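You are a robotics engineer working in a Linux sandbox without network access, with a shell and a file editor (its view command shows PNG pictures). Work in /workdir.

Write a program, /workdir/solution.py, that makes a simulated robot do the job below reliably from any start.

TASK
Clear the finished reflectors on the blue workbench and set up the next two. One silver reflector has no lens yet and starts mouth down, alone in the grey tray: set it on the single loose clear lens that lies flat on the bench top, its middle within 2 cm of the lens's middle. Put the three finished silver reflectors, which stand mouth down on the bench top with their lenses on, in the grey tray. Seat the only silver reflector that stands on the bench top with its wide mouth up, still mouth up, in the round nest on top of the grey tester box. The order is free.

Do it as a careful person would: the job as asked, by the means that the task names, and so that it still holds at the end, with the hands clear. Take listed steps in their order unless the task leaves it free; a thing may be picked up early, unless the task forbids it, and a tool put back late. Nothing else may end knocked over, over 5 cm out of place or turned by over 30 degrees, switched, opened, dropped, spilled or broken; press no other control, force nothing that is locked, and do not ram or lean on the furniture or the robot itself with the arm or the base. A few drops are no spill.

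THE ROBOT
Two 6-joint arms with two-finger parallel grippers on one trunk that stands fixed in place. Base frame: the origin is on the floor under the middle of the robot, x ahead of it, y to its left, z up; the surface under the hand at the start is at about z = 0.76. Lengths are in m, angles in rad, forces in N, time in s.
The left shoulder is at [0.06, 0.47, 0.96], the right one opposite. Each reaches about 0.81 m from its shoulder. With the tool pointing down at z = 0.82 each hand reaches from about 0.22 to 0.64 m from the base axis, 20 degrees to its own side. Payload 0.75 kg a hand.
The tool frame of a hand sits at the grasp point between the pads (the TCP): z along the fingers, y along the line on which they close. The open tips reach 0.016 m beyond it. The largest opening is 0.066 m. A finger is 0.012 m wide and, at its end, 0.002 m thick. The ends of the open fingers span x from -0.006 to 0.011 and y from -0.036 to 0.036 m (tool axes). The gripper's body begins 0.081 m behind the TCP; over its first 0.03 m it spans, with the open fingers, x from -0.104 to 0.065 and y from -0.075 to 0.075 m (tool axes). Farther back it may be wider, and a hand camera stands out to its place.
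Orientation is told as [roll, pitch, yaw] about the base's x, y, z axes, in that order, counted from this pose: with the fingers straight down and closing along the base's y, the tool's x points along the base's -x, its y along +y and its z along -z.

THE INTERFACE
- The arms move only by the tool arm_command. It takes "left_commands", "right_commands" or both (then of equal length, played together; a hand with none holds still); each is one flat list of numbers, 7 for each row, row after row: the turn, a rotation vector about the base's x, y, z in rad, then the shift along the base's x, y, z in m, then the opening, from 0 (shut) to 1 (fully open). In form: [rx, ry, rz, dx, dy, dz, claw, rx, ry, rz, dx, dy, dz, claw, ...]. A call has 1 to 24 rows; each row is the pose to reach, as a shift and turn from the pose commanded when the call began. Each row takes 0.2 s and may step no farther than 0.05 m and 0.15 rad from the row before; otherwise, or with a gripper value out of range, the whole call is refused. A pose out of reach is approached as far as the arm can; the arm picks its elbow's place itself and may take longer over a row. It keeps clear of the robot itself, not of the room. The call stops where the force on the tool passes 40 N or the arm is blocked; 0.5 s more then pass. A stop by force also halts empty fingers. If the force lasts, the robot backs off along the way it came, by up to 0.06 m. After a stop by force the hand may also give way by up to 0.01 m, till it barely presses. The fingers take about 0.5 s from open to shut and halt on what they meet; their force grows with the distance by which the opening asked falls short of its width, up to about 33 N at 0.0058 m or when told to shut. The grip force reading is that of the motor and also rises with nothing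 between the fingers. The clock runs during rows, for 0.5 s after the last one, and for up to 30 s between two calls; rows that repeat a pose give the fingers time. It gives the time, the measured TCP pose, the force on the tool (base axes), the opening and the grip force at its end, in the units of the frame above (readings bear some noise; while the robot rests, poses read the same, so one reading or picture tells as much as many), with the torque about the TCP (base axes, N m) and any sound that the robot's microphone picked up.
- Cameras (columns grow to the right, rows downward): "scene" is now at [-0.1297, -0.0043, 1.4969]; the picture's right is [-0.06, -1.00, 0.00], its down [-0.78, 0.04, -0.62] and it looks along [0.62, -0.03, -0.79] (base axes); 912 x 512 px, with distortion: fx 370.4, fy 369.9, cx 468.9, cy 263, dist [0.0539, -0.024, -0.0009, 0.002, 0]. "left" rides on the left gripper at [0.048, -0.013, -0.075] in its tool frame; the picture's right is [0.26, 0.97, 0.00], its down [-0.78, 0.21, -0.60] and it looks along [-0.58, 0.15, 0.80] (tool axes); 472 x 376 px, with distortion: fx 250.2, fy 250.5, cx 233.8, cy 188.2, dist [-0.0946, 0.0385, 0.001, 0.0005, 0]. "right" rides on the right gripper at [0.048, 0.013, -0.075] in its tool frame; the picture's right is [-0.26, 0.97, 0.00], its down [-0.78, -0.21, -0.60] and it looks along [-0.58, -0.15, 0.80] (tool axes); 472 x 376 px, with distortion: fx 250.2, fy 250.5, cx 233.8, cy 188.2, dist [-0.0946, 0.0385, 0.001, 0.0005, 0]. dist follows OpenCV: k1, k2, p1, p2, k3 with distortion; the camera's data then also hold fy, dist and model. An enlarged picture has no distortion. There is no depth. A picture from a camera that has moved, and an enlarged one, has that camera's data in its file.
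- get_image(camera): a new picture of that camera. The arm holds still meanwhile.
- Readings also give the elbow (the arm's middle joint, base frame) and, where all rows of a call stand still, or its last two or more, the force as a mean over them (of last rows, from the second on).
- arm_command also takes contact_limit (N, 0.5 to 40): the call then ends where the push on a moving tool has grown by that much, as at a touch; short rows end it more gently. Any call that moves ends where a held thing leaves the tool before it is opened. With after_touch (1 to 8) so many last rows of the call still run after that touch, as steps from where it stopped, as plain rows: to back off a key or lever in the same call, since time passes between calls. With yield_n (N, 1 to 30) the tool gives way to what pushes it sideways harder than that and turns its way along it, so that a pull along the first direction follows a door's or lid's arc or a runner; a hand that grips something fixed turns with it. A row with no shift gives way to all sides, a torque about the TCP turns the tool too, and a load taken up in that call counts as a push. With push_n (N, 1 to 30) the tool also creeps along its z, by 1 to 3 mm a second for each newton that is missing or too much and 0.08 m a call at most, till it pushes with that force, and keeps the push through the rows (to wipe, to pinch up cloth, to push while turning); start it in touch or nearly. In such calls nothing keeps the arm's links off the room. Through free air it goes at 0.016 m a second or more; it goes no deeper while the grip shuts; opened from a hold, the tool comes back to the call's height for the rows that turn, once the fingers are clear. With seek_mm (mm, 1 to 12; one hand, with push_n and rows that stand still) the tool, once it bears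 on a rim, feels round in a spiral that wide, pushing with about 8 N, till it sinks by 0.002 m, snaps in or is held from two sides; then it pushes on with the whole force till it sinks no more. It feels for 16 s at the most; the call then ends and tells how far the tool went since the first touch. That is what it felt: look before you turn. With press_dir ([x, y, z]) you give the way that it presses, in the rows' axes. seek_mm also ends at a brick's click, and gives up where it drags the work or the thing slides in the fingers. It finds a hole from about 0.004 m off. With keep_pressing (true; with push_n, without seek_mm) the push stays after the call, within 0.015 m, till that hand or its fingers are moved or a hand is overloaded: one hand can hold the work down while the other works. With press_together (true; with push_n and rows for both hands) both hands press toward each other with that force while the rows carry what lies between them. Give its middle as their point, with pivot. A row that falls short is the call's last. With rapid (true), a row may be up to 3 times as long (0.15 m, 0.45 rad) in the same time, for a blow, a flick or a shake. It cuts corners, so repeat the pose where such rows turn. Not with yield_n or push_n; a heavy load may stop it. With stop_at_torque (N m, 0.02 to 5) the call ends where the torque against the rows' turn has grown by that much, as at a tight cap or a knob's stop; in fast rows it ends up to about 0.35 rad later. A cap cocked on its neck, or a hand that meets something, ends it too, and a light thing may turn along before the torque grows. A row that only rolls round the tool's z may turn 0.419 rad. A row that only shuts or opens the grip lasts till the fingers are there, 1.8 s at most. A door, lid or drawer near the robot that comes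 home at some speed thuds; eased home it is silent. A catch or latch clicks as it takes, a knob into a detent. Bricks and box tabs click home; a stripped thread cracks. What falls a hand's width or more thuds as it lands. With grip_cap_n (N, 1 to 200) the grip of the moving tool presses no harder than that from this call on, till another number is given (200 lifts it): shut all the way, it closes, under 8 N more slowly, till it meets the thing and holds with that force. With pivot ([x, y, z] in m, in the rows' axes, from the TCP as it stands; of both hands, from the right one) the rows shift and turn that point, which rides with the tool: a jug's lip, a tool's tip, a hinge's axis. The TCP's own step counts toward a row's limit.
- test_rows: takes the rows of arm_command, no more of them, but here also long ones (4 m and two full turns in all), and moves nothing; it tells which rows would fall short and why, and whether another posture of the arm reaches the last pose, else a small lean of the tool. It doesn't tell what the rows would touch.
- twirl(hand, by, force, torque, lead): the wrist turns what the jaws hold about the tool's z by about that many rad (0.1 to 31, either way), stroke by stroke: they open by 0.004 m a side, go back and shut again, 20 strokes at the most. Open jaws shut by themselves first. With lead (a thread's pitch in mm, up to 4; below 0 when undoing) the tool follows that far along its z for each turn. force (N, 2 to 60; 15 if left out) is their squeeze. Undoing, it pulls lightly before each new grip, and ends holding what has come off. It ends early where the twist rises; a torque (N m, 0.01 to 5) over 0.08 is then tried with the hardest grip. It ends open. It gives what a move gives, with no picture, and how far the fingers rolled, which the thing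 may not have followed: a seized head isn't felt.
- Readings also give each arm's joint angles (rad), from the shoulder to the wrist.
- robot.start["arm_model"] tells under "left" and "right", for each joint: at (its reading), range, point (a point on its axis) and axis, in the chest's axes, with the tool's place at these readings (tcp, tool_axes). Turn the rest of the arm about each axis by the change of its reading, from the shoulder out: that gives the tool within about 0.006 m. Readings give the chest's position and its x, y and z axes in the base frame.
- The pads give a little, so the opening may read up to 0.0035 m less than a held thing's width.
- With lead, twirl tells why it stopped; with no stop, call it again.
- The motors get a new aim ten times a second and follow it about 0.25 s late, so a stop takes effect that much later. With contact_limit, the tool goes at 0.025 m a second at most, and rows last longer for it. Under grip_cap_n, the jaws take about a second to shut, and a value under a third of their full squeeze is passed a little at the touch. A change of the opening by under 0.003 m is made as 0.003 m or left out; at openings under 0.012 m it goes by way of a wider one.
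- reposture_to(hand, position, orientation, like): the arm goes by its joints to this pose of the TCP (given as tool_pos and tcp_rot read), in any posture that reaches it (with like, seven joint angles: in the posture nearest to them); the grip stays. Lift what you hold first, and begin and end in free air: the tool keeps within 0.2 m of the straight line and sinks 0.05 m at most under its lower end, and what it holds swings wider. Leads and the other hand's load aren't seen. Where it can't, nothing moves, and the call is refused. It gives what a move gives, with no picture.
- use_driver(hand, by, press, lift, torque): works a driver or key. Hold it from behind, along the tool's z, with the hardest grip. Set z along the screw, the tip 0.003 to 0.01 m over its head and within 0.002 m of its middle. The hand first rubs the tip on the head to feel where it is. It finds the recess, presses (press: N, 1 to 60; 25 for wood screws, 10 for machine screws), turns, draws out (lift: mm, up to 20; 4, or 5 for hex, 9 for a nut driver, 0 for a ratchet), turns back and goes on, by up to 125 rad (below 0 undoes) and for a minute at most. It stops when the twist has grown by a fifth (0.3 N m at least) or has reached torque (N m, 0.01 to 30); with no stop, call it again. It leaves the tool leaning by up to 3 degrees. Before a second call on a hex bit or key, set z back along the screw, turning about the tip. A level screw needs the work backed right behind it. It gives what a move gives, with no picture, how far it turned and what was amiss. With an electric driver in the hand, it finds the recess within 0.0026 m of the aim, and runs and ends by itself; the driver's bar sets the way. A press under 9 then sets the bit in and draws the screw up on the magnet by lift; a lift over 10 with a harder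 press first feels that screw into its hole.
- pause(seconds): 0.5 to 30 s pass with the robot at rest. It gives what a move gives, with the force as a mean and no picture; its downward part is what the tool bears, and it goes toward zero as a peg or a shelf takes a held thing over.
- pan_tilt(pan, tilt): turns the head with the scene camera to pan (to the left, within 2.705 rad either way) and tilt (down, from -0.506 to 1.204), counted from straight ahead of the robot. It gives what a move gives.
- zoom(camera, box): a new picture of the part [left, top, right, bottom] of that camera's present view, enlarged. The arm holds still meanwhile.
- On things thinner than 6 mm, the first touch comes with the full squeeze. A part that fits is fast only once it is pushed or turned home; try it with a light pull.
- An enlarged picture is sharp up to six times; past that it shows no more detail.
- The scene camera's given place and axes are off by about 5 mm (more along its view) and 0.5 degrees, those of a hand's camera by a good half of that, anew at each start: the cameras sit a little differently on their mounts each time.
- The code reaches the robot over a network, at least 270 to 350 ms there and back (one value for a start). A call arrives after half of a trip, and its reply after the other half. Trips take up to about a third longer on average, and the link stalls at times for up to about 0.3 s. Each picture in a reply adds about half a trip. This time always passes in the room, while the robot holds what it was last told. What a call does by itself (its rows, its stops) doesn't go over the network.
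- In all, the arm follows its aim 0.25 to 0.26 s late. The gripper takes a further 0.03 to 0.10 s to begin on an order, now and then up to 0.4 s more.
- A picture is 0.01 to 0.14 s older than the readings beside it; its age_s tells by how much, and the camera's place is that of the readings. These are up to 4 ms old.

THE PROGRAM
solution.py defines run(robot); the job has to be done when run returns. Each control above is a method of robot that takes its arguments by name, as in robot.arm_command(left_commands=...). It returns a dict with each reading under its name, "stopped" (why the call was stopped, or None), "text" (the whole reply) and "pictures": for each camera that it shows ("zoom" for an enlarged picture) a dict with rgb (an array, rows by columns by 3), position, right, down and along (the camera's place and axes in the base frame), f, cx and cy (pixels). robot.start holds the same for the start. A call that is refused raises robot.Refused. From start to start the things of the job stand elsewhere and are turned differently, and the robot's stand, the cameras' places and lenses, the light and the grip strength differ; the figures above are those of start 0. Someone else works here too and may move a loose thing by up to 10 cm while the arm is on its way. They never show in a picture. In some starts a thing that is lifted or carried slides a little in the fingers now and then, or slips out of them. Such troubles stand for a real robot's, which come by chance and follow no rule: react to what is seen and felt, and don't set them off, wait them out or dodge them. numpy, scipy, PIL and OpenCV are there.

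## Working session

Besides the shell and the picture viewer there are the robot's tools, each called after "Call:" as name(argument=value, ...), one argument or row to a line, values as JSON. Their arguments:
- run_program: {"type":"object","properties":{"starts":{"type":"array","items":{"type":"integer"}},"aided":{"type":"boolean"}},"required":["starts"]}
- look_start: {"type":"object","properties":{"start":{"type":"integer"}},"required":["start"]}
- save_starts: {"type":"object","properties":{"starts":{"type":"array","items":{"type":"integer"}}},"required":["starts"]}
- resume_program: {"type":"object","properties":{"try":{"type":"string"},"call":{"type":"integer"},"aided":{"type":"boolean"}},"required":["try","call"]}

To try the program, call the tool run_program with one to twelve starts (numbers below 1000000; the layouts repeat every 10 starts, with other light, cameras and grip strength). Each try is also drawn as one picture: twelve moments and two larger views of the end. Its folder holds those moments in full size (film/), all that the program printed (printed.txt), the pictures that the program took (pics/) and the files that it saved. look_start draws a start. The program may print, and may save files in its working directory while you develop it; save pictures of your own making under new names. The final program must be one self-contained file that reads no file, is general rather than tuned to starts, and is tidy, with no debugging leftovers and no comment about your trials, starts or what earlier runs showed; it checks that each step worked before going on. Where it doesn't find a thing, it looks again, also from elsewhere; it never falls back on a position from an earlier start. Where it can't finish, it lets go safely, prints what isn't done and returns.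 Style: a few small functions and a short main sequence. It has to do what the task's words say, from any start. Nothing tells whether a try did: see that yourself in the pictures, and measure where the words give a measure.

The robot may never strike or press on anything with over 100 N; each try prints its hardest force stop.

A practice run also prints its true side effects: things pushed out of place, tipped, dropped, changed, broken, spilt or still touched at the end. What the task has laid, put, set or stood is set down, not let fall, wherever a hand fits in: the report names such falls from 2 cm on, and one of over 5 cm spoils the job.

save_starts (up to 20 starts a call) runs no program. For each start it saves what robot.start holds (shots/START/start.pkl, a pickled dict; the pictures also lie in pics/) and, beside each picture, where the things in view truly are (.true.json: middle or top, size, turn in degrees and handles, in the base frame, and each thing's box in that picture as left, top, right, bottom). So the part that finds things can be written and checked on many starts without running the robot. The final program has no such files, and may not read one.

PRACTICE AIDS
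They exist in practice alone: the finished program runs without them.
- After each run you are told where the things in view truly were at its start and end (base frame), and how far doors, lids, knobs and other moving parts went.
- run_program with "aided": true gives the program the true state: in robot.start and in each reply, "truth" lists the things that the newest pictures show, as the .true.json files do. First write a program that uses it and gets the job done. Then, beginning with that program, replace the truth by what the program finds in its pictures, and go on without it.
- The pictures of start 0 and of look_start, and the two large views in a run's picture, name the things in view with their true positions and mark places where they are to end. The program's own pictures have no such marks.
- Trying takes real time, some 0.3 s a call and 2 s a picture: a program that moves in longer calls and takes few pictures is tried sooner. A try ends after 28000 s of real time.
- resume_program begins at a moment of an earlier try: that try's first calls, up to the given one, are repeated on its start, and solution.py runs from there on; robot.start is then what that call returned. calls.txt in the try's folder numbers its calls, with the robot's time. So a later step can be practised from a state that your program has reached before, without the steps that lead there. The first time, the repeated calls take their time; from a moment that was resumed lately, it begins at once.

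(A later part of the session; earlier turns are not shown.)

View /workdir/v/all0.png

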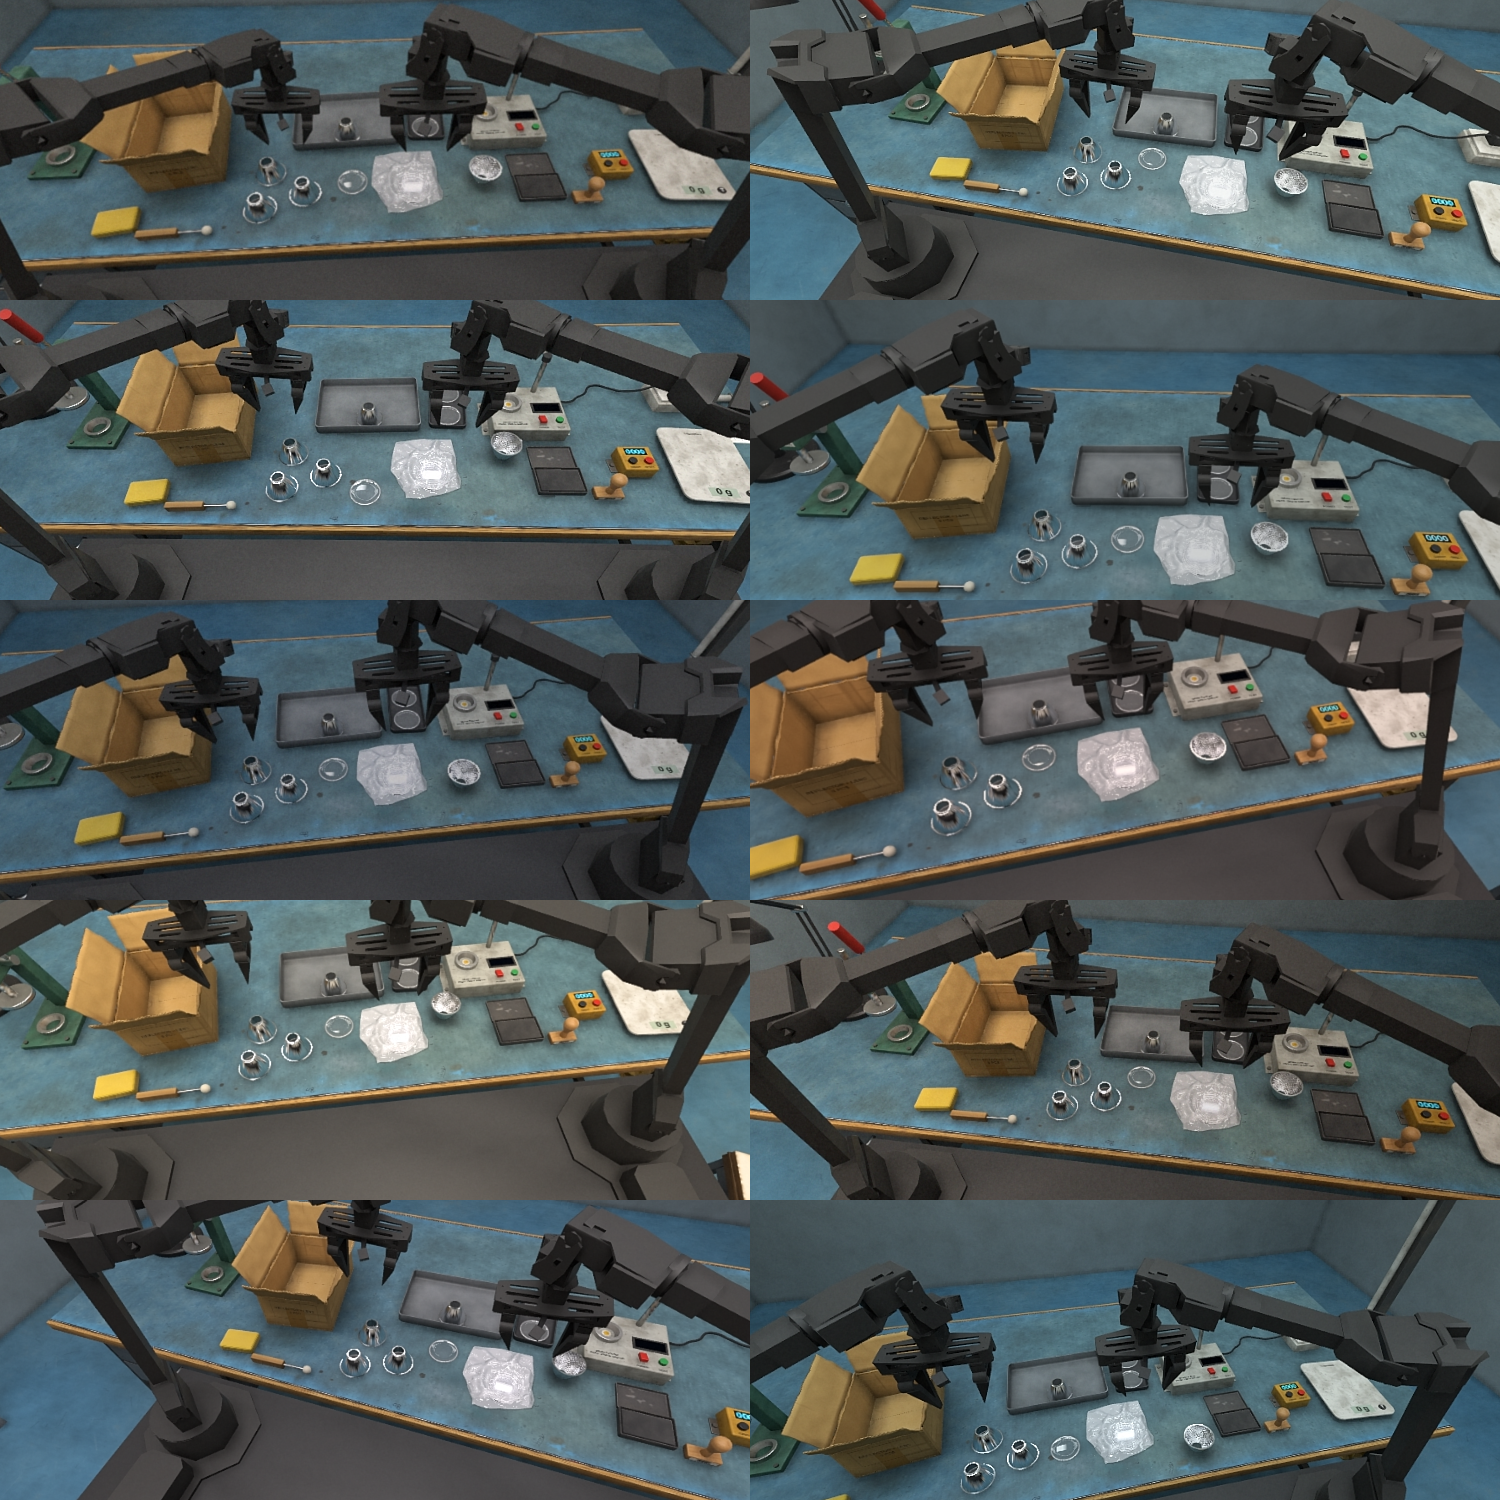

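View /workdir/v/all1.png

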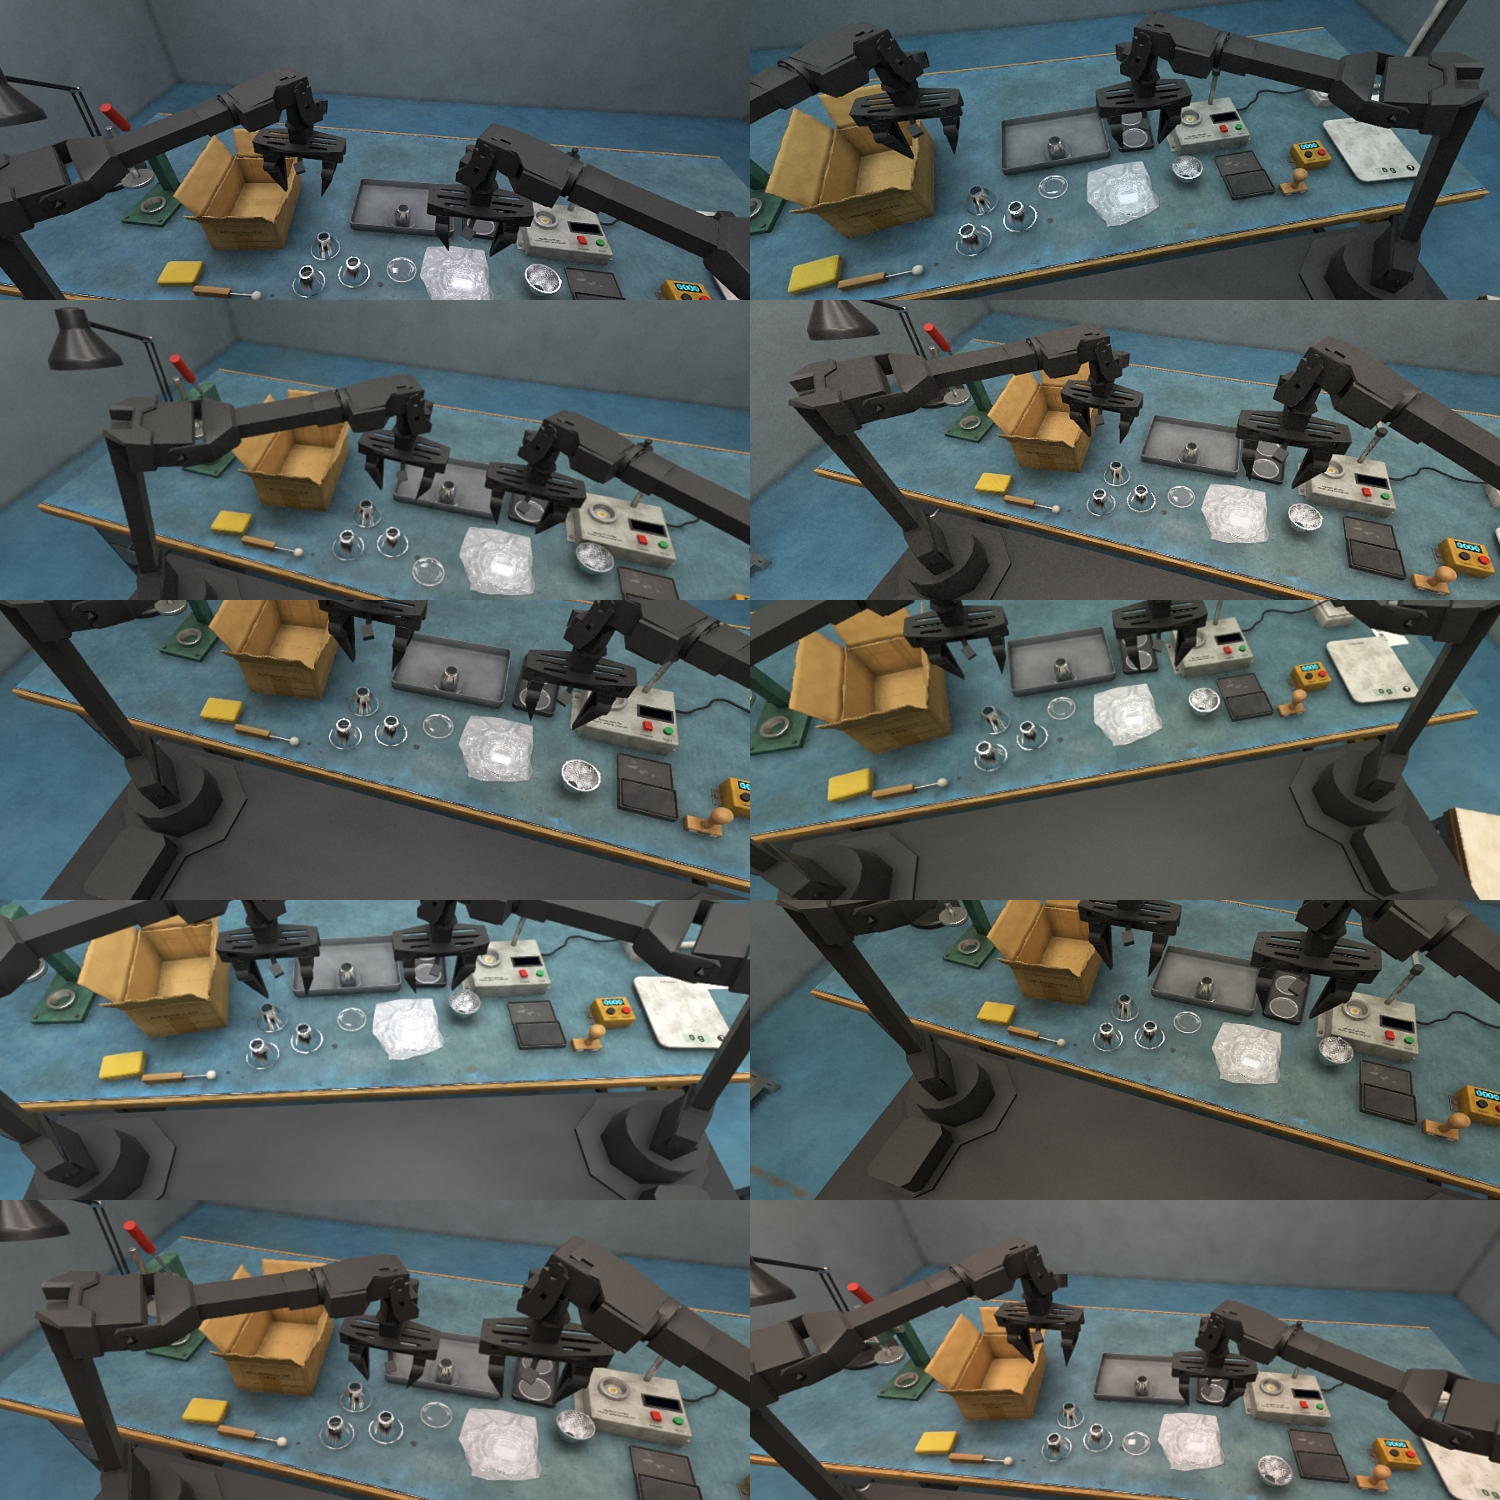

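```bash
cd /workdir; cat > lib0.py <<'EOF'
import numpy as np, cv2, pickle
from scipy.spatial.transform import Rotation as Rot
R0 = np.diag([-1.,1,-1])
def rot_of(rpy): return Rot.from_euler('xyz', rpy).as_matrix() @ R0
def project(pic, P):
    P=np.asarray(P,float); d=P-np.asarray(pic['position'])
    z=d@np.asarray(pic['along']); x=d@np.asarray(pic['right'])/z; y=d@np.asarray(pic['down'])/z
    if pic.get('dist') is not None:
        k1,k2,p1,p2,k3=pic['dist']; r2=x*x+y*y; k=1+r2*(k1+r2*(k2+r2*k3))
        x,y=x*k+2*p1*x*y+p2*(r2+2*x*x), y*k+p1*(r2+2*y*y)+2*p2*x*y
    return np.stack([pic['cx']+pic['f']*x, pic['cy']+pic.get('fy',pic['f'])*y],-1)
class Arm:
    def __init__(s, robot, side):
        s.r=robot; s.side=side; s.last=robot.start
        s.p=np.array(robot.start[side+'_tool_pos'],float); s.R=rot_of(robot.start[side+'_tcp_rot']); s.g=1.0
    def go(s,p=None,R=None,g=None,step=0.04,hold=0,**kw):
        p=s.p if p is None else np.asarray(p,float); R=s.R if R is None else R; g=s.g if g is None else g
        rv=Rot.from_matrix(R@s.R.T).as_rotvec(); d=p-s.p
        n=int(max(1,np.ceil(np.linalg.norm(d)/step),np.ceil(np.linalg.norm(rv)/0.13)))
        rows=[]
        for i in list(range(1,n+1))+[n]*hold: rows+= [*(rv*i/n),*(d*i/n),g]
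        s.last=s.r.arm_command(**{s.side+'_commands':[float(v) for v in rows]},**kw)
        s.p,s.R,s.g=p,R,g
        return s.last
EOF
cat > ex1.py <<'EOF'
def run(robot):
    L,Rr=Arm(robot,'left'),Arm(robot,'right')
    r=L.go([0.27,0.42,1.08],rot_of([0,0,0])); print(r['text']); print(list(r.keys()), list(r['pictures'].keys()))
    r=Rr.go([0.27,-0.45,1.08],rot_of([0,0,0])); print(r['text'])
    r=robot.pan_tilt(pan=0,tilt=0.9); print(r['text'], list(r['pictures'].keys()))
    r=robot.get_image(camera='scene'); pic=r['pictures']['scene']; print(r['text'])
    out={'scene':pic}
    for name,P,w in [('up',[.407,-.267,.783],38),('nest',[.6,-.33,.83],76),('fin',[.39,.2,.78],76),('tray',[.6,.07,.78],76),('lens',[.415,.052,.76],38),('all',[.47,.1,.76],152)]:
        u,v=project(pic,P)
        r=robot.zoom(camera='scene',box=[int(u-w),int(v-w*.56),int(u+w),int(v+w*.56)])
        print(r['text']); out[name]=r['pictures']['zoom']; print({k:(v if k!='rgb' else v.shape) for k,v in out[name].items()})
    pickle.dump(out,open('ex1.pkl','wb'))
EOF
cat lib0.py ex1.py > solution.py
```

```text
(no output)
```

Call:
run_program(
  starts=[0],
  aided=true,
)

```text
start 0: the program ran to its end; ended at 11 s after 10 calls; force stops 0; side effects: none; picture: runs/002_start0/film.png
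truly, at the start (base frame, m): reflector middle [0.578, 0.067, 0.787], turned -61.0 degrees; unbagged clear lens middle [0.415, 0.052, 0.761], turned -88.0 degrees; finished reflector middle [0.385, 0.165, 0.786], turned -90.0 degrees; grey work tray top [0.62, 0.07, 0.764], turned -88.0 degrees; finished reflector middle [0.45, 0.255, 0.786], turned -50.0 degrees; finished reflector middle [0.345, 0.265, 0.786], turned -10.0 degrees; reflector middle [0.407, -0.267, 0.783], turned -97.0 degrees; tester nest top [0.59, -0.305, 0.805], turned -90.0 degrees; clear lens middle [0.385, 0.165, 0.761], turned -90.0 degrees; clear lens middle [0.345, 0.265, 0.761], turned -10.0 degrees; clear lens middle [0.45, 0.255, 0.761], turned -50.0 degrees; right flap of the packing carton middle [0.566, 0.36, 0.905], turned to 30.0 degrees (shut -90.0, open 120.0); front flap of the packing carton middle [0.397, 0.448, 0.899], turned to 35.0 degrees (shut -90.0, open 120.0); bagged clear lens middle [0.391, -0.095, 0.774], turned -5.0 degrees; bagged clear lens middle [0.388, -0.096, 0.772], turned -22.0 degrees; bagged clear lens middle [0.386, -0.093, 0.769], turned -39.0 degrees
truly, at the end (base frame, m): reflector middle [0.578, 0.067, 0.787], turned -61.0 degrees; unbagged clear lens middle [0.415, 0.052, 0.761], turned -88.0 degrees; finished reflector middle [0.385, 0.165, 0.786], turned -90.0 degrees; grey work tray top [0.62, 0.07, 0.764], turned -88.0 degrees; finished reflector middle [0.45, 0.255, 0.786], turned -50.0 degrees; finished reflector middle [0.345, 0.265, 0.786], turned -10.0 degrees; reflector middle [0.407, -0.267, 0.783], turned -97.0 degrees; tester nest top [0.59, -0.305, 0.805], turned -90.0 degrees; front flap of the packing carton middle [0.397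, 0.448, 0.899], turned to 35.0 degrees (shut -90.0, open 120.0); rubber stamp middle [0.335, -0.495, 0.799], turned -90.0 degrees; felt polishing stick middle [0.29, 0.437, 0.77], turned -88.0 degrees; count button middle [0.408, -0.562, 0.799], slid to -0.0 (shut 0.0, open 0.003); ink pad middle [0.405, -0.395, 0.768], turned -90.0 degrees; right flap of the packing carton middle [0.566, 0.36, 0.905], turned to 30.0 degrees (shut -90.0, open 120.0); sponge middle [0.325, 0.57, 0.771]; reset button middle [0.408, -0.598, 0.799], slid to -0.0 (shut 0.0, open 0.003)
truly, parts that move: right flap of the packing carton turns from -90 (shut) to 120 (open) degrees: 30 at the start, 30 to 30 on the way, 30 at the end; front flap of the packing carton turns from -90 (shut) to 120 (open) degrees: 35 at the start, 35 to 35 on the way, 35 at the end; count button slides from 0 (shut) to 3 (open) mm: -0 at the start, -0 to -0 on the way, -0 at the end; reset button slides from 0 (shut) to 3 (open) mm: -0 at the start, -0 to -0 on the way, -0 at the end
ft_elbow: [-0.0179, 0.4881, 1.255]
right_tool_pos: [0.2719, -0.4501, 1.0875]
right_tcp_rot: [0.012, 0.005, -0.004]
right_ft_force: [10.1, 2.0, 5.2]
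right_ft_torque: [-0.05, -0.47, -0.1]
right_width: 0.066
right_gripper_force: 0.0
right_joint angles: [0.082, -0.476, 0.0, 1.936, 0.014, 1.686, 0.086]
right_elbow: [-0.0239, -0.477, 1.2541]
chest position: [-0.0002, -0.0, 0.9599]
chest axes: [[1.0, 0.0, 0.0], [0.0, 1.0, 0.0], [0.0, 0.0, 1.0]]
head pan, tilt: [0.0, 0.901] []
taken
12.20 times; it has an f, cx and cy of its own
{'position': array([-1.2940e-01,  1.0000e-04,  1.4972e+00]), 'right': array([ 2.e-04, -1.e+00,  0.e+00]), 'down': array([-7.840e-01, -2.000e-04, -6.207e-01]), 'along': array([ 6.207e-01,  1.000e-04, -7.840e-01]), 'f': 4520.1, 'cx': -888.8, 'cy': 146.6, 'age_s': 0.047, 'rgb': (514, 912, 3)}
6.06 times; it has an f, cx and cy of its own
{'position': array([-1.2940e-01,  1.0000e-04,  1.4972e+00]), 'right': array([ 2.e-04, -1.e+00,  0.e+00]), 'down': array([-7.840e-01, -2.000e-04, -6.207e-01]), 'along': array([ 6.207e-01,  1.000e-04, -7.840e-01]), 'f': 2243.2, 'cx': -296.5, 'cy': 620.6, 'age_s': 0.053, 'rgb': (514, 912, 3)}
6.04 times; it has an f, cx and cy of its own
{'position': array([-1.2940e-01,  1.0000e-04,  1.4972e+00]), 'right': array([ 2.e-04, -1.e+00,  0.e+00]), 'down': array([-7.840e-01, -2.000e-04, -6.207e-01]), 'along': array([ 6.207e-01,  1.000e-04, -7.840e-01]), 'f': 2236.5, 'cx': 959.4, 'cy': 163.3, 'age_s': 0.026, 'rgb': (514, 912, 3)}
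6.01 times; it has an f, cx and cy of its own
{'position': array([-1.2940e-01,  1.0000e-04,  1.4972e+00]), 'right': array([ 2.e-04, -1.e+00,  0.e+00]), 'down': array([-7.840e-01, -2.000e-04, -6.207e-01]), 'along': array([ 6.207e-01,  1.000e-04, -7.840e-01]), 'f': 2226.8, 'cx': 611.1, 'cy': 535.7, 'age_s': 0.045, 'rgb': (514, 912, 3)}
12.00 times; it has an f, cx and cy of its own
{'position': array([-1.2940e-01,  1.0000e-04,  1.4972e+00]), 'right': array([ 2.e-04, -1.e+00,  0.e+00]), 'down': array([-7.840e-01, -2.000e-04, -6.207e-01]), 'along': array([ 6.207e-01,  1.000e-04, -7.840e-01]), 'f': 4446.2, 'cx': 719.0, 'cy': 112.6, 'age_s': 0.027, 'rgb': (514, 912, 3)}
3.02 times; it has an f, cx and cy of its own
{'position': array([-1.2940e-01,  1.0000e-04,  1.4972e+00]), 'right': array([ 2.e-04, -1.e+00,  0.e+00]), 'down': array([-7.840e-01, -2.000e-04, -6.207e-01]), 'along': array([ 6.207e-01,  1.000e-04, -7.840e-01]), 'f': 1120.4, 'cx': 575.0, 'cy': 271.7, 'age_s': 0.023, 'rgb': (514, 912, 3)}
```

```bash
cd /workdir; ls -R runs/002_start0 | head -50; cat runs/002_start0/calls.txt; head -60 runs/002_start0/printed.txt | cut -c1-600; python3 -c "
import pickle,cv2,numpy as np,glob
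o=pickle.load(open(glob.glob('runs/002_start0/**/ex1.pkl',recursive=True)[0],'rb'))
a=np.vstack([np.hstack([o['up']['rgb'],o['nest']['rgb']]),np.hstack([o['fin']['rgb'],o['tray']['rgb']]),np.hstack([o['lens']['rgb'],o['all']['rgb']])])
cv2.imwrite('v/a.png',a[...,::-1])
"
```

```text
runs/002_start0:
calls.txt
ex1.pkl
film
film.png
pics
printed.txt
solution.py

runs/002_start0/film:
00_0s.png
01_0s.png
02_5s.png
03_5s.png
04_5s.png
05_5s.png
06_7s.png
07_7s.png
08_7s.png
09_7s.png
10_11s.png
11_11s.png

runs/002_start0/pics:
000_left.json
000_left.png
000_right.json
000_right.png
000_scene.json
000_scene.png
005_scene.json
005_scene.png
006_zoom.json
006_zoom.png
007_zoom.json
007_zoom.png
008_zoom.json
008_zoom.png
009_zoom.json
009_zoom.png
010_zoom.json
010_zoom.png
011_zoom.json
011_zoom.png
1 2.4 s arm_command
2 5.2 s arm_command
3 6.6 s pan_tilt
4 7.2 s get_image
5 7.8 s zoom
6 8.4 s zoom
7 9.2 s zoom
8 9.7 s zoom
9 10.4 s zoom
10 11.1 s zoom
t: 2.4
left_tool_pos: [0.2733, 0.4173, 1.0857]
left_tcp_rot: [-0.009, -0.003, -0.002]
left_ft_force: [10.5, -3.2, 6.3]
left_ft_torque: [-0.04, -0.41, 0.03]
left_width: 0.066
left_gripper_force: 0.1
left_joint angles: [0.236, -0.459, 0.0, 1.93, 0.009, 1.667, 0.234]
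left_elbow: [-0.0179, 0.4891, 1.2549]
right_tool_pos: [0.2744, -0.0945, 1.0531]
right_tcp_rot: [-0.014, 0.007, -0.002]
right_ft_force: [-4.0, -7.5, -5.2]
right_ft_torque: [0.41, -0.22, -0.01]
right_width: 0.066
right_gripper_force: 0.0
right_joint angles: [1.052, 0.265, 0.0, 1.243, 0.0, 1.649, 1.054]
right_elbow: [0.1271, -0.352, 1.2341]
left joints allow a turn about the tool's z of: [3.142, -2.793]
chest position: [-0.0002, -0.0, 0.9599]
chest axes: [[1.0, 0.0, 0.0], [0.0, 1.0, 0.0], [0.0, 0.0, 1.0]]
head pan, tilt: [-0.056, 0.904]
['stopped', 'text', 't', 'left_tool_pos', 'left_tcp_rot', 'left_ft_force', 'left_ft_torque', 'left_width', 'left_gripper_force', 'left_joint angles', 'left_elbow', 'right_tool_pos', 'right_tcp_rot', 'right_ft_force', 'right_ft_torque', 'right_width', 'right_gripper_force', 'right_joint angles', 'right_elbow', "left joints allow a turn about the tool's z of", 'chest position', 'chest axes', 'head pan, tilt', 'truth', 'pictures'] []
t: 5.2
left_tool_pos: [0.2728, 0.4185, 1.0859]
left_tcp_rot: [-0.011, 0.0, 0.0]
left_ft_force: [10.3, -4.4, 5.1]
left_ft_torque: [-0.03, -0.42, 0.05]
left_width: 0.066
left_gripper_force: 0.0
left_joint angles: [0.229, -0.461, 0.0, 1.93, 0.01, 1.67, 0.229]
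left_elbow: [-0.0179, 0.4881, 1.255]
right_tool_pos: [0.2722, -0.4483, 1.0873]
right_tcp_rot: [0.012, 0.004, 0.0]
right_ft_force: [10.6, 1.2, 5.6]
right_ft_torque: [-0.03, -0.45, -0.04]
right_width: 0.066
right_gripper_force: 0.0
right_joint angles: [0.089, -0.476, 0.0, 1.936, 0.012, 1.684, 0.089]
right_elbow: [-0.024, -0.4779, 1.254]
right joints allow a turn about the tool's z of: [2.967, -3.142]
chest position: [-0.0002, -0.0, 0.9599]
chest axes: [[1.0, 0.0, 0.0], [0.0, 1.0, 0.0], [0.0, 0.0, 1.0]]
head pan, tilt: [-0.056, 0.904]
t: 6.6
left_tool_pos: [0.2728, 0.4185, 1.0859]
left_tcp_rot: [-0.011, 0.0, 0.0]
left_ft_force: [10.8, -4.2, 5.4]
left_ft_torque: [-0.03, -0.41, 0.03]
left_width: 0.066
left_gripper_force: 0.1
left_joint angles: [0.229, -0.461, 0.0, 1.93, 0.01, 1.67, 0.229]
left_elbow: [-0.0179, 0.4881, 1.255]
right_tool_pos: [0.2719, -0.4501, 1.0875]
right_tcp_rot: [0.012, 0.005, -0.004]
right_ft_force: [10.1, 2.0, 5.2]
right_ft_torque: [-0.05, -0.47, -0.1]
right_width: 0.066
right_gripper_force: 0.0
right_joint angles: [0.082, -0.476, 0.0, 1.936, 0.014, 1.686, 0.086]
right_elbow: [-0.0239, -0.477, 1.2541]
```

View /workdir/v/a.png

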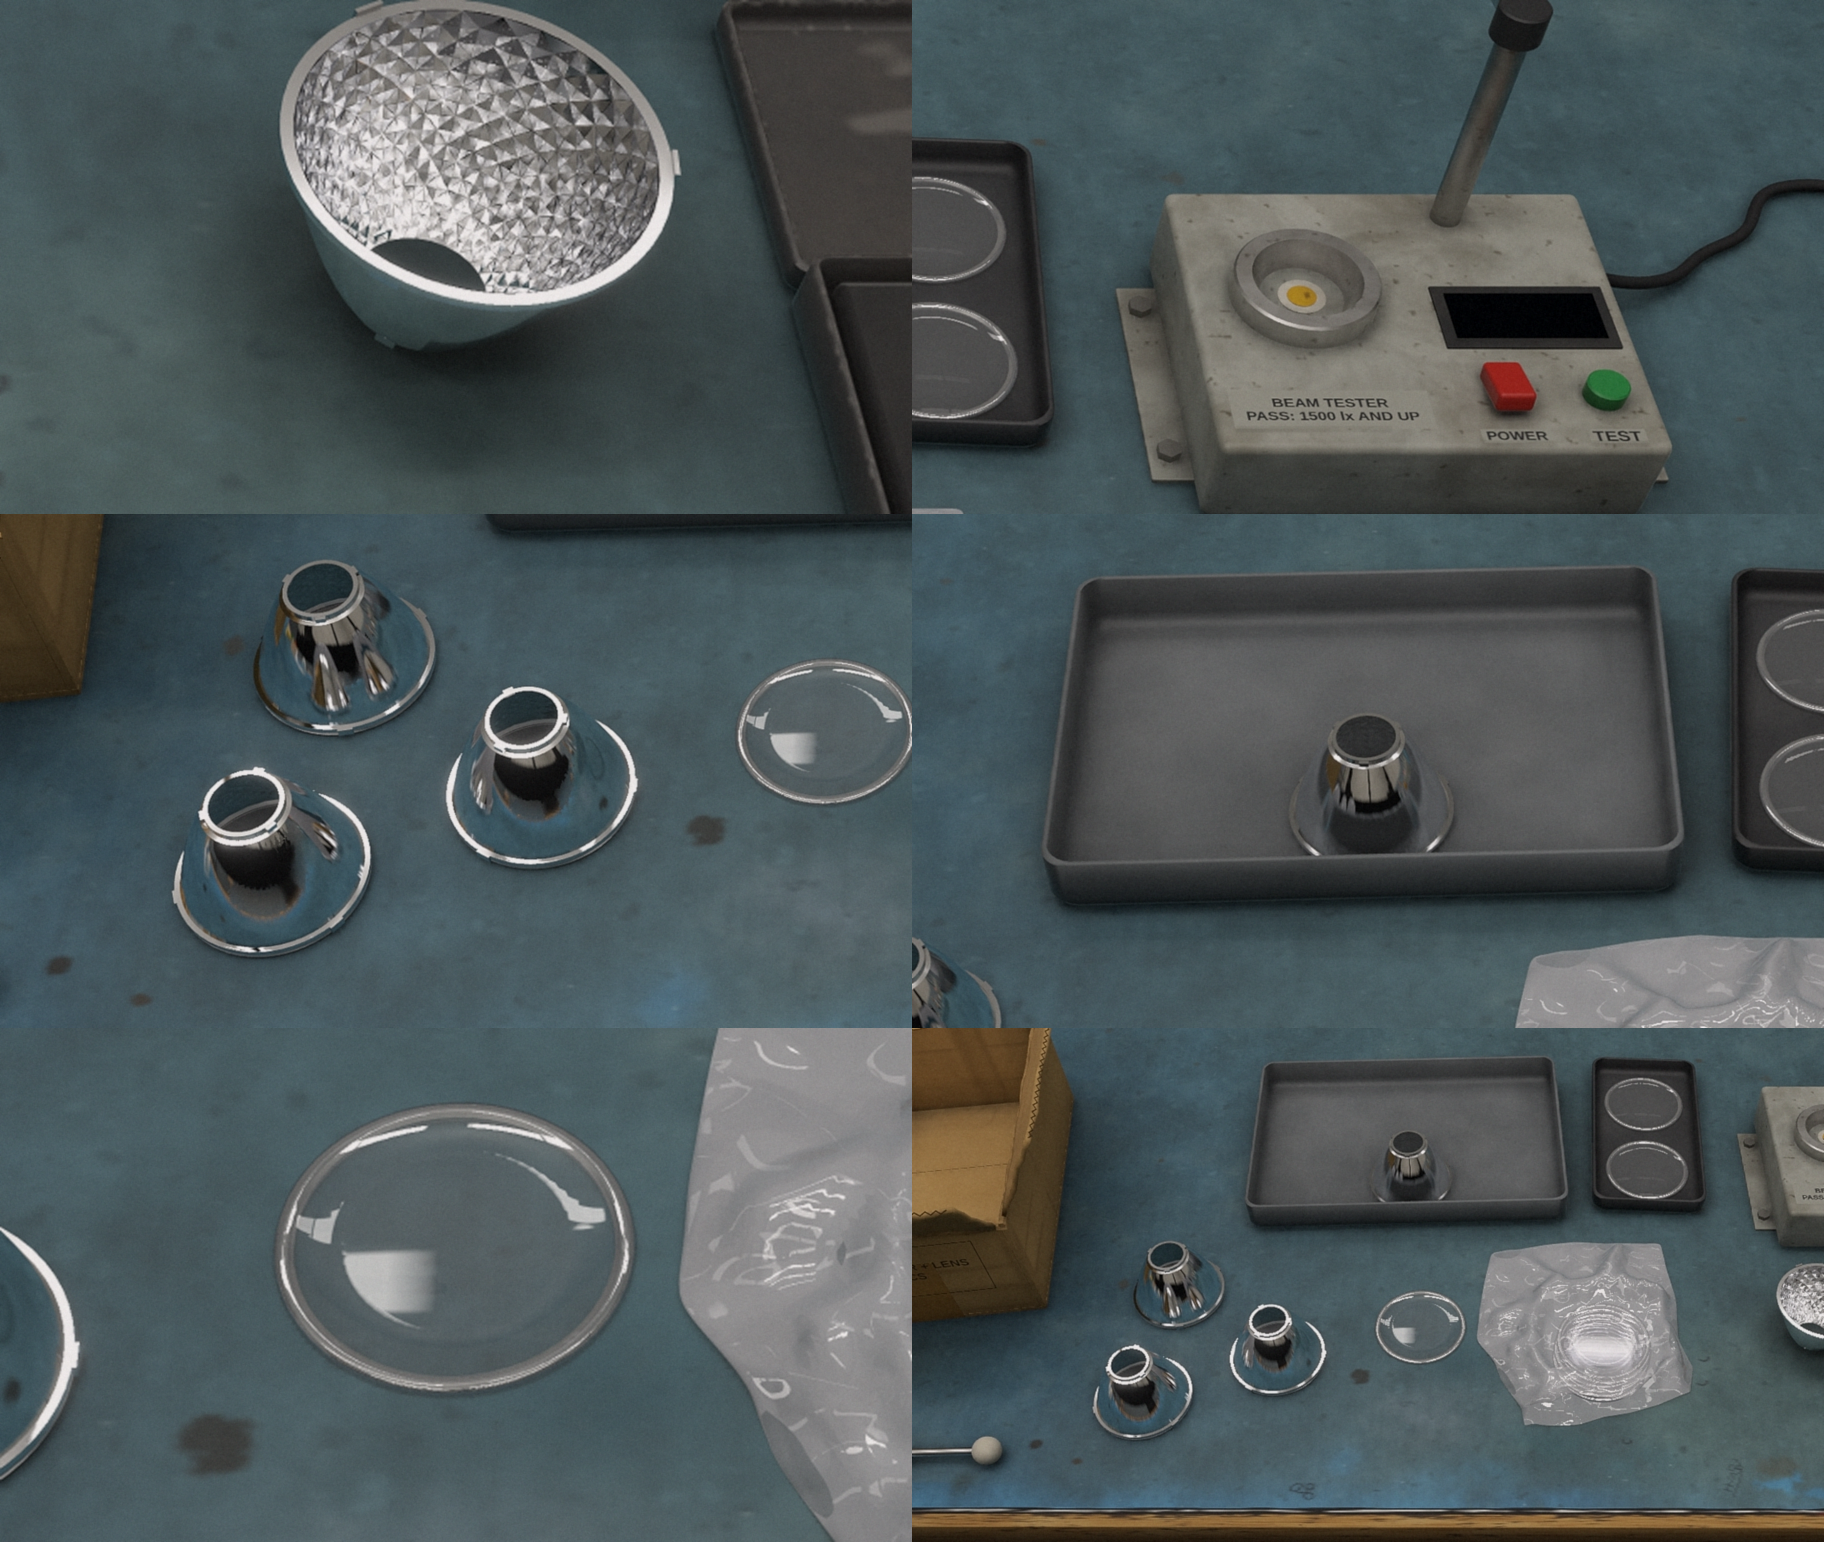

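```bash
cd /workdir; cat > meas.py <<'EOF'
import pickle,cv2,numpy as np
from lib0 import *
o=pickle.load(open('runs/002_start0/ex1.pkl','rb'))
def rect(pic,c,z,half,res):
    g=np.arange(-half,half,res)
    X,Y=np.meshgrid(c[0]-g,c[1]-g,indexing='ij')
    uv=project(pic,np.stack([X,Y,np.full_like(X,z)],-1)).astype(np.float32)
    return cv2.remap(pic['rgb'],uv[...,0],uv[...,1],cv2.INTER_LINEAR)
def grid(im,half,res):
    im=im.copy(); n=im.shape[0]
    for k in np.arange(-half,half,0.01):
        i=int(round((k+half)/res)); im[i,::4]=(255,255,0); im[::4,i]=(255,255,0)
    return im
ims=[]
for name,c,z in [('up',(.407,-.267),.807),('fin',(.385,.165),.81),('fin',(.385,.165),.763),('nest',(.59,-.305),.805),('nest',(.59,-.305),.817),('lens',(.415,.052),.763)]:
    ims.append(grid(rect(o[name],c,z,.05,.00025),.05,.00025))
a=np.vstack([np.hstack(ims[:3]),np.hstack(ims[3:])])
s=cv2.resize(o['scene']['rgb'][80:280,480:680],(800,800),interpolation=cv2.INTER_CUBIC)
cv2.imwrite('v/a.png',np.hstack([a,s])[...,::-1])
EOF
python3 meas.py
```

```text
(no output)
```

View /workdir/v/a.png

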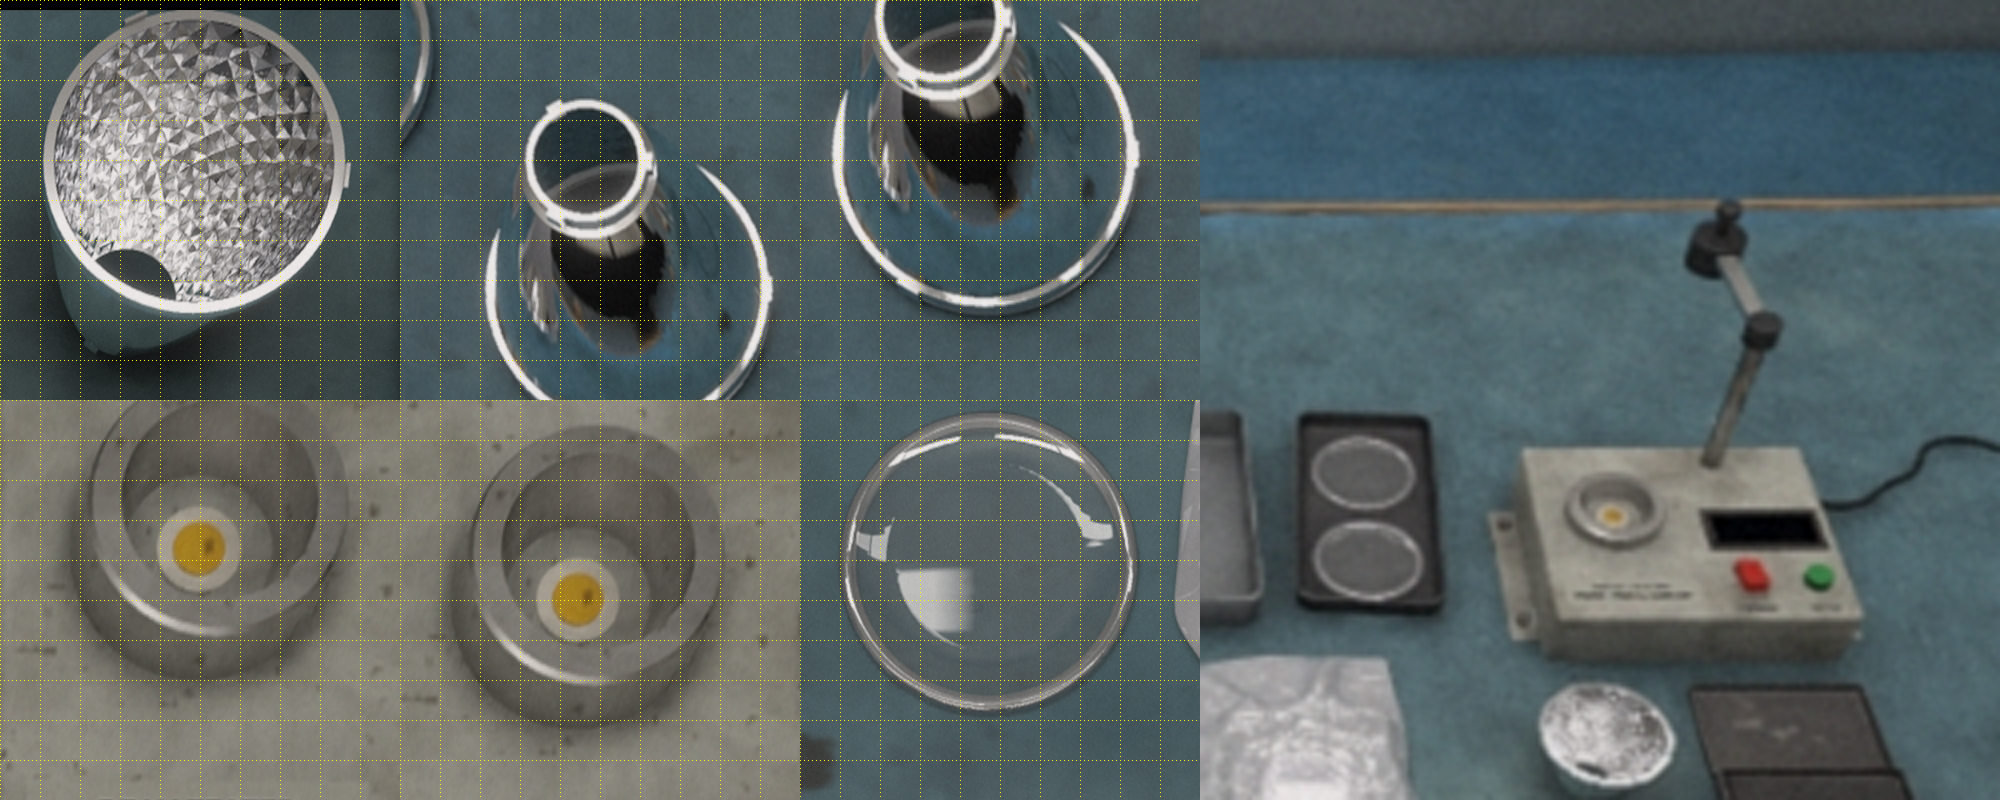

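```bash
cd /workdir; cat >> lib0.py <<'EOF'
SH={'left':np.array([.06,.47]),'right':np.array([.06,-.47])}
def lean_rot(az,lean,roll=0):
    return Rot.from_euler('z',az).as_matrix()@Rot.from_euler('y',-lean).as_matrix()@R0@Rot.from_euler('z',roll).as_matrix()
def azim(side,p):
    d=np.asarray(p[:2])-SH[side]; return np.arctan2(d[1],d[0])
def snap(robot,cam,log,tag,P=None,w=76):
    if P is None: r=robot.get_image(camera=cam); pic=r['pictures'][cam]
    else:
        u,v=project(log['scene']['pic'],P)
        r=robot.zoom(camera=cam,box=[int(u-w),int(v-w*.56),int(u+w),int(v+w*.56)]); pic=r['pictures']['zoom']
    log[tag]={'pic':pic,'truth':r.get('truth'),'read':{k:v for k,v in r.items() if k not in('pictures','truth')}}
    return r
EOF
cat > ex2.py <<'EOF'
def run(robot):
    L,Rr=Arm(robot,'left'),Arm(robot,'right'); log={}
    L.go([0.27,0.42,1.08],rot_of([0,0,0])); Rr.go([0.27,-0.45,1.08],rot_of([0,0,0]))
    robot.pan_tilt(pan=0,tilt=0.9)
    r=snap(robot,'scene',log,'scene'); T=r['truth']; T=T['things'] if isinstance(T,dict) else T
    snap(robot,'scene',log,'zl',[.47,.14,.76],152); snap(robot,'scene',log,'zr',[.47,-.2,.76],152)
    bare=[t['centre'] for t in T if t['name']=='reflector' and t['tilt']>90][0]
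    up=[t['centre'] for t in T if t['name']=='reflector' and t['tilt']<90][0]
    lens=[t['centre'] for t in T if t['name']=='unbagged clear lens'][0]
    fin=sorted([t['centre'] for t in T if t['name']=='finished reflector'],key=lambda c:c[1])
    L.go([.33,.2,1.03],lean_rot(-.6,.6))
    for tag,c in [('bare',bare),('fin',fin[0])]:
        az=azim('left',c); R=lean_rot(az,.62); e=np.array([np.cos(az),np.sin(az),0]); n=np.array([c[0],c[1],.81])
        for k,(b,h) in enumerate([(.08,.09),(.05,.05),(.025,.03)]):
            r=L.go(n-b*e+[0,0,h+.012],R,hold=2); snap(robot,'left',log,f'{tag}{k}')
            print(tag,k,np.round(L.p,4),r['left_tool_pos'],r['left_ft_force'],r['stopped'])
        snap(robot,'scene',log,tag+'_s',n+[0,0,.05],76)
        L.go(L.p+[0,0,.06])
    L.go([.33,.2,1.03],lean_rot(-.6,.6)); L.go([0.27,0.42,1.08],rot_of([0,0,0]))
    Rr.go([.33,-.3,1.0])
    for tag,c,z in [('up',up,.807),('nest',[.59,-.305],.852)]:
        az=azim('right',c); R=lean_rot(az,.35,np.pi/2); e=np.array([np.cos(az),np.sin(az),0]); n=np.array([c[0],c[1],z])-.035*e
        for k,h in enumerate([.10,.045]):
            r=Rr.go(n-h*R[:,2],R,hold=2); snap(robot,'right',log,f'{tag}{k}')
            print(tag,k,np.round(Rr.p,4),r['right_tool_pos'],r['right_ft_force'],r['right_joint angles'],r['stopped'])
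        snap(robot,'scene',log,tag+'_s',n+[0,0,.05],76)
        Rr.go(Rr.p+[0,0,.06])
    pickle.dump(log,open('log.pkl','wb'))
EOF
cat lib0.py ex2.py > solution.py
```

```text
(no output)
```

Call:
run_program(
  starts=[0],
  aided=true,
)

```text
start 0: the program ran to its end; ended at 51 s after 38 calls; force stops 0; side effects: none; picture: runs/003_start0/film.png
truly, at the start (base frame, m): reflector middle [0.578, 0.067, 0.787], turned -61.0 degrees; unbagged clear lens middle [0.415, 0.052, 0.761], turned -88.0 degrees; finished reflector middle [0.385, 0.165, 0.786], turned -90.0 degrees; grey work tray top [0.62, 0.07, 0.764], turned -88.0 degrees; finished reflector middle [0.45, 0.255, 0.786], turned -50.0 degrees; finished reflector middle [0.345, 0.265, 0.786], turned -10.0 degrees; reflector middle [0.407, -0.267, 0.783], turned -97.0 degrees; tester nest top [0.59, -0.305, 0.805], turned -90.0 degrees; clear lens middle [0.385, 0.165, 0.761], turned -90.0 degrees; clear lens middle [0.345, 0.265, 0.761], turned -10.0 degrees; clear lens middle [0.45, 0.255, 0.761], turned -50.0 degrees; right flap of the packing carton middle [0.566, 0.36, 0.905], turned to 30.0 degrees (shut -90.0, open 120.0); front flap of the packing carton middle [0.397, 0.448, 0.899], turned to 35.0 degrees (shut -90.0, open 120.0); bagged clear lens middle [0.391, -0.095, 0.774], turned -5.0 degrees; bagged clear lens middle [0.388, -0.096, 0.772], turned -22.0 degrees; bagged clear lens middle [0.386, -0.093, 0.769], turned -39.0 degrees
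truly, at the end (base frame, m): reflector middle [0.578, 0.067, 0.787], turned -61.0 degrees; unbagged clear lens middle [0.415, 0.052, 0.761], turned -88.0 degrees; finished reflector middle [0.385, 0.165, 0.786], turned -90.0 degrees; grey work tray top [0.62, 0.07, 0.764], turned -88.0 degrees; finished reflector middle [0.45, 0.255, 0.786], turned -50.0 degrees; finished reflector middle [0.345, 0.265, 0.786], turned -10.0 degrees; reflector middle [0.407, -0.267, 0.783], turned -97.0 degrees; tester nest top [0.59, -0.305, 0.805], turned -90.0 degrees; power switch middle [0.531, -0.38, 0.81], turned to -12.0 degrees (shut -12.0, open 12.0); test button middle [0.53, -0.422, 0.809], slid to -0.0 (shut 0.0, open 0.003); sensor arm middle [0.711, -0.374, 0.913], turned to 120.0 degrees (shut 0.0, open 120.0); front flap of the packing carton middle [0.397, 0.448, 0.899], turned to 35.0 degrees (shut -90.0, open 120.0); ink pad middle [0.405, -0.395, 0.768], turned -90.0 degrees; frosted lens middle [0.59, -0.148, 0.765], turned -90.0 degrees; black lens tray middle [0.635, -0.15, 0.769], turned -93.0 degrees; frosted lens middle [0.678, -0.152, 0.765], turned -90.0 degrees
truly, parts that move: right flap of the packing carton turns from -90 (shut) to 120 (open) degrees: 30 at the start, 30 to 30 on the way, 30 at the end; front flap of the packing carton turns from -90 (shut) to 120 (open) degrees: 35 at the start, 35 to 35 on the way, 35 at the end; count button slides from 0 (shut) to 3 (open) mm: -0 at the start, -0 to -0 on the way, -0 at the end; reset button slides from 0 (shut) to 3 (open) mm: -0 at the start, -0 to -0 on the way, -0 at the end; power switch turns from -12 (shut) to 12 (open) degrees: -12 at the start, -12 to -12 on the way, -12 at the end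; test button slides from 0 (shut) to 3 (open) mm: -0 at the start, -0 to -0 on the way, -0 at the end; sensor arm turns from 0 (shut) to 120 (open) degrees: 120 at the start, 120 to 120 on the way, 120 at the end
bare 0 [0.5149 0.1161 0.912 ] [0.5095, 0.1172, 0.9102] [-16.2, 10.3, -0.5] None
bare 1 [0.5385 0.0977 0.872 ] [0.5324, 0.1001, 0.8713] [-15.7, 10.5, 1.7] None
bare 2 [0.5583 0.0824 0.852 ] [0.5525, 0.0846, 0.8515] [-17.7, 13.7, 1.9] None
fin 0 [0.3267 0.2197 0.912 ] [0.3268, 0.2201, 0.913] [12.5, -9.5, -3.0] None
fin 1 [0.3485 0.1992 0.872 ] [0.3442, 0.2027, 0.8761] [-8.4, 9.5, 3.1] None
fin 2 [0.3668 0.1821 0.852 ] [0.3617, 0.1867, 0.8556] [-8.7, 8.1, 4.2] None
up 0 [ 0.3472 -0.302   0.9009] [0.3466, -0.3027, 0.9062] [5.0, 1.7, 5.9] [0.536, -0.145, 0.0, 2.328, -0.019, 0.597, 1.592] None
up 1 [ 0.3635 -0.2925  0.8493] [0.3617, -0.2934, 0.8567] [0.6, 0.2, 6.4] [0.534, 0.031, 0.0, 2.335, -0.021, 0.414, 1.593] None
nest 0 [ 0.5238 -0.3256  0.9459] [0.5188, -0.3264, 0.9495] [-16.7, -5.6, -3.5] [0.309, 0.241, 0.0, 1.669, -0.016, 0.881, 1.587] None
nest 1 [ 0.5418 -0.32    0.8943] [0.5358, -0.3209, 0.8971] [-9.7, -2.3, 3.2] [0.309, 0.365, 0.0, 1.669, -0.017, 0.763, 1.59] None
```

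```bash
cd /workdir; cat > show.py <<'EOF'
import pickle,cv2,numpy as np,sys
from lib0 import *
def circ(c,r,z,n=90):
    a=np.linspace(0,2*np.pi,n,endpoint=False); return np.stack([c[0]+r*np.cos(a),c[1]+r*np.sin(a),np.full(n,z)],-1)
def dots(im,uv,col):
    for u,v in uv:
        if 0<=u<im.shape[1]-1 and 0<=v<im.shape[0]-1: im[int(round(v)),int(round(u))]=col
def tile(ims,cols):
    h=max(i.shape[0] for i in ims); w=max(i.shape[1] for i in ims); rows=-(-len(ims)//cols)
    o=np.zeros((h*rows,w*cols,3),np.uint8)
    for k,i in enumerate(ims): o[(k//cols)*h:(k//cols)*h+i.shape[0],(k%cols)*w:(k%cols)*w+i.shape[1]]=i
    return o
def save(im,f='v/a.png'): cv2.imwrite(f,np.ascontiguousarray(im[...,::-1]))
def things(e):
    T=e['truth']; return (T['things'] if isinstance(T,dict) else T) or []
EOF
python3 - <<'EOF'
from show import *
log=pickle.load(open('runs/003_start0/log.pkl','rb'))
ims=[]
for tag in ['bare0','bare1','bare2','fin0','fin1','fin2','up0','up1','nest0','nest1']:
    e=log[tag]; im=e['pic']['rgb'].copy()
    for t in things(e):
        if 'reflector' in t['name']:
            c=t['centre']; s=1 if t['tilt']<90 else -1
            dots(im,project(e['pic'],circ(c,.0375,c[2]+s*.0235)),(255,0,0)); dots(im,project(e['pic'],circ(c,.015,c[2]-s*.0235,40)),(0,255,0))
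        if 'nest' in t['name']: dots(im,project(e['pic'],circ(t['top'],.024,.817)),(255,0,0))
    ims.append(im)
for tag in ['fin_s','nest_s']: ims.append(cv2.resize(log[tag]['pic']['rgb'][:,133:778],(472,376),interpolation=cv2.INTER_AREA))
save(tile(ims,3))
EOF
```

```text
(no output)
```

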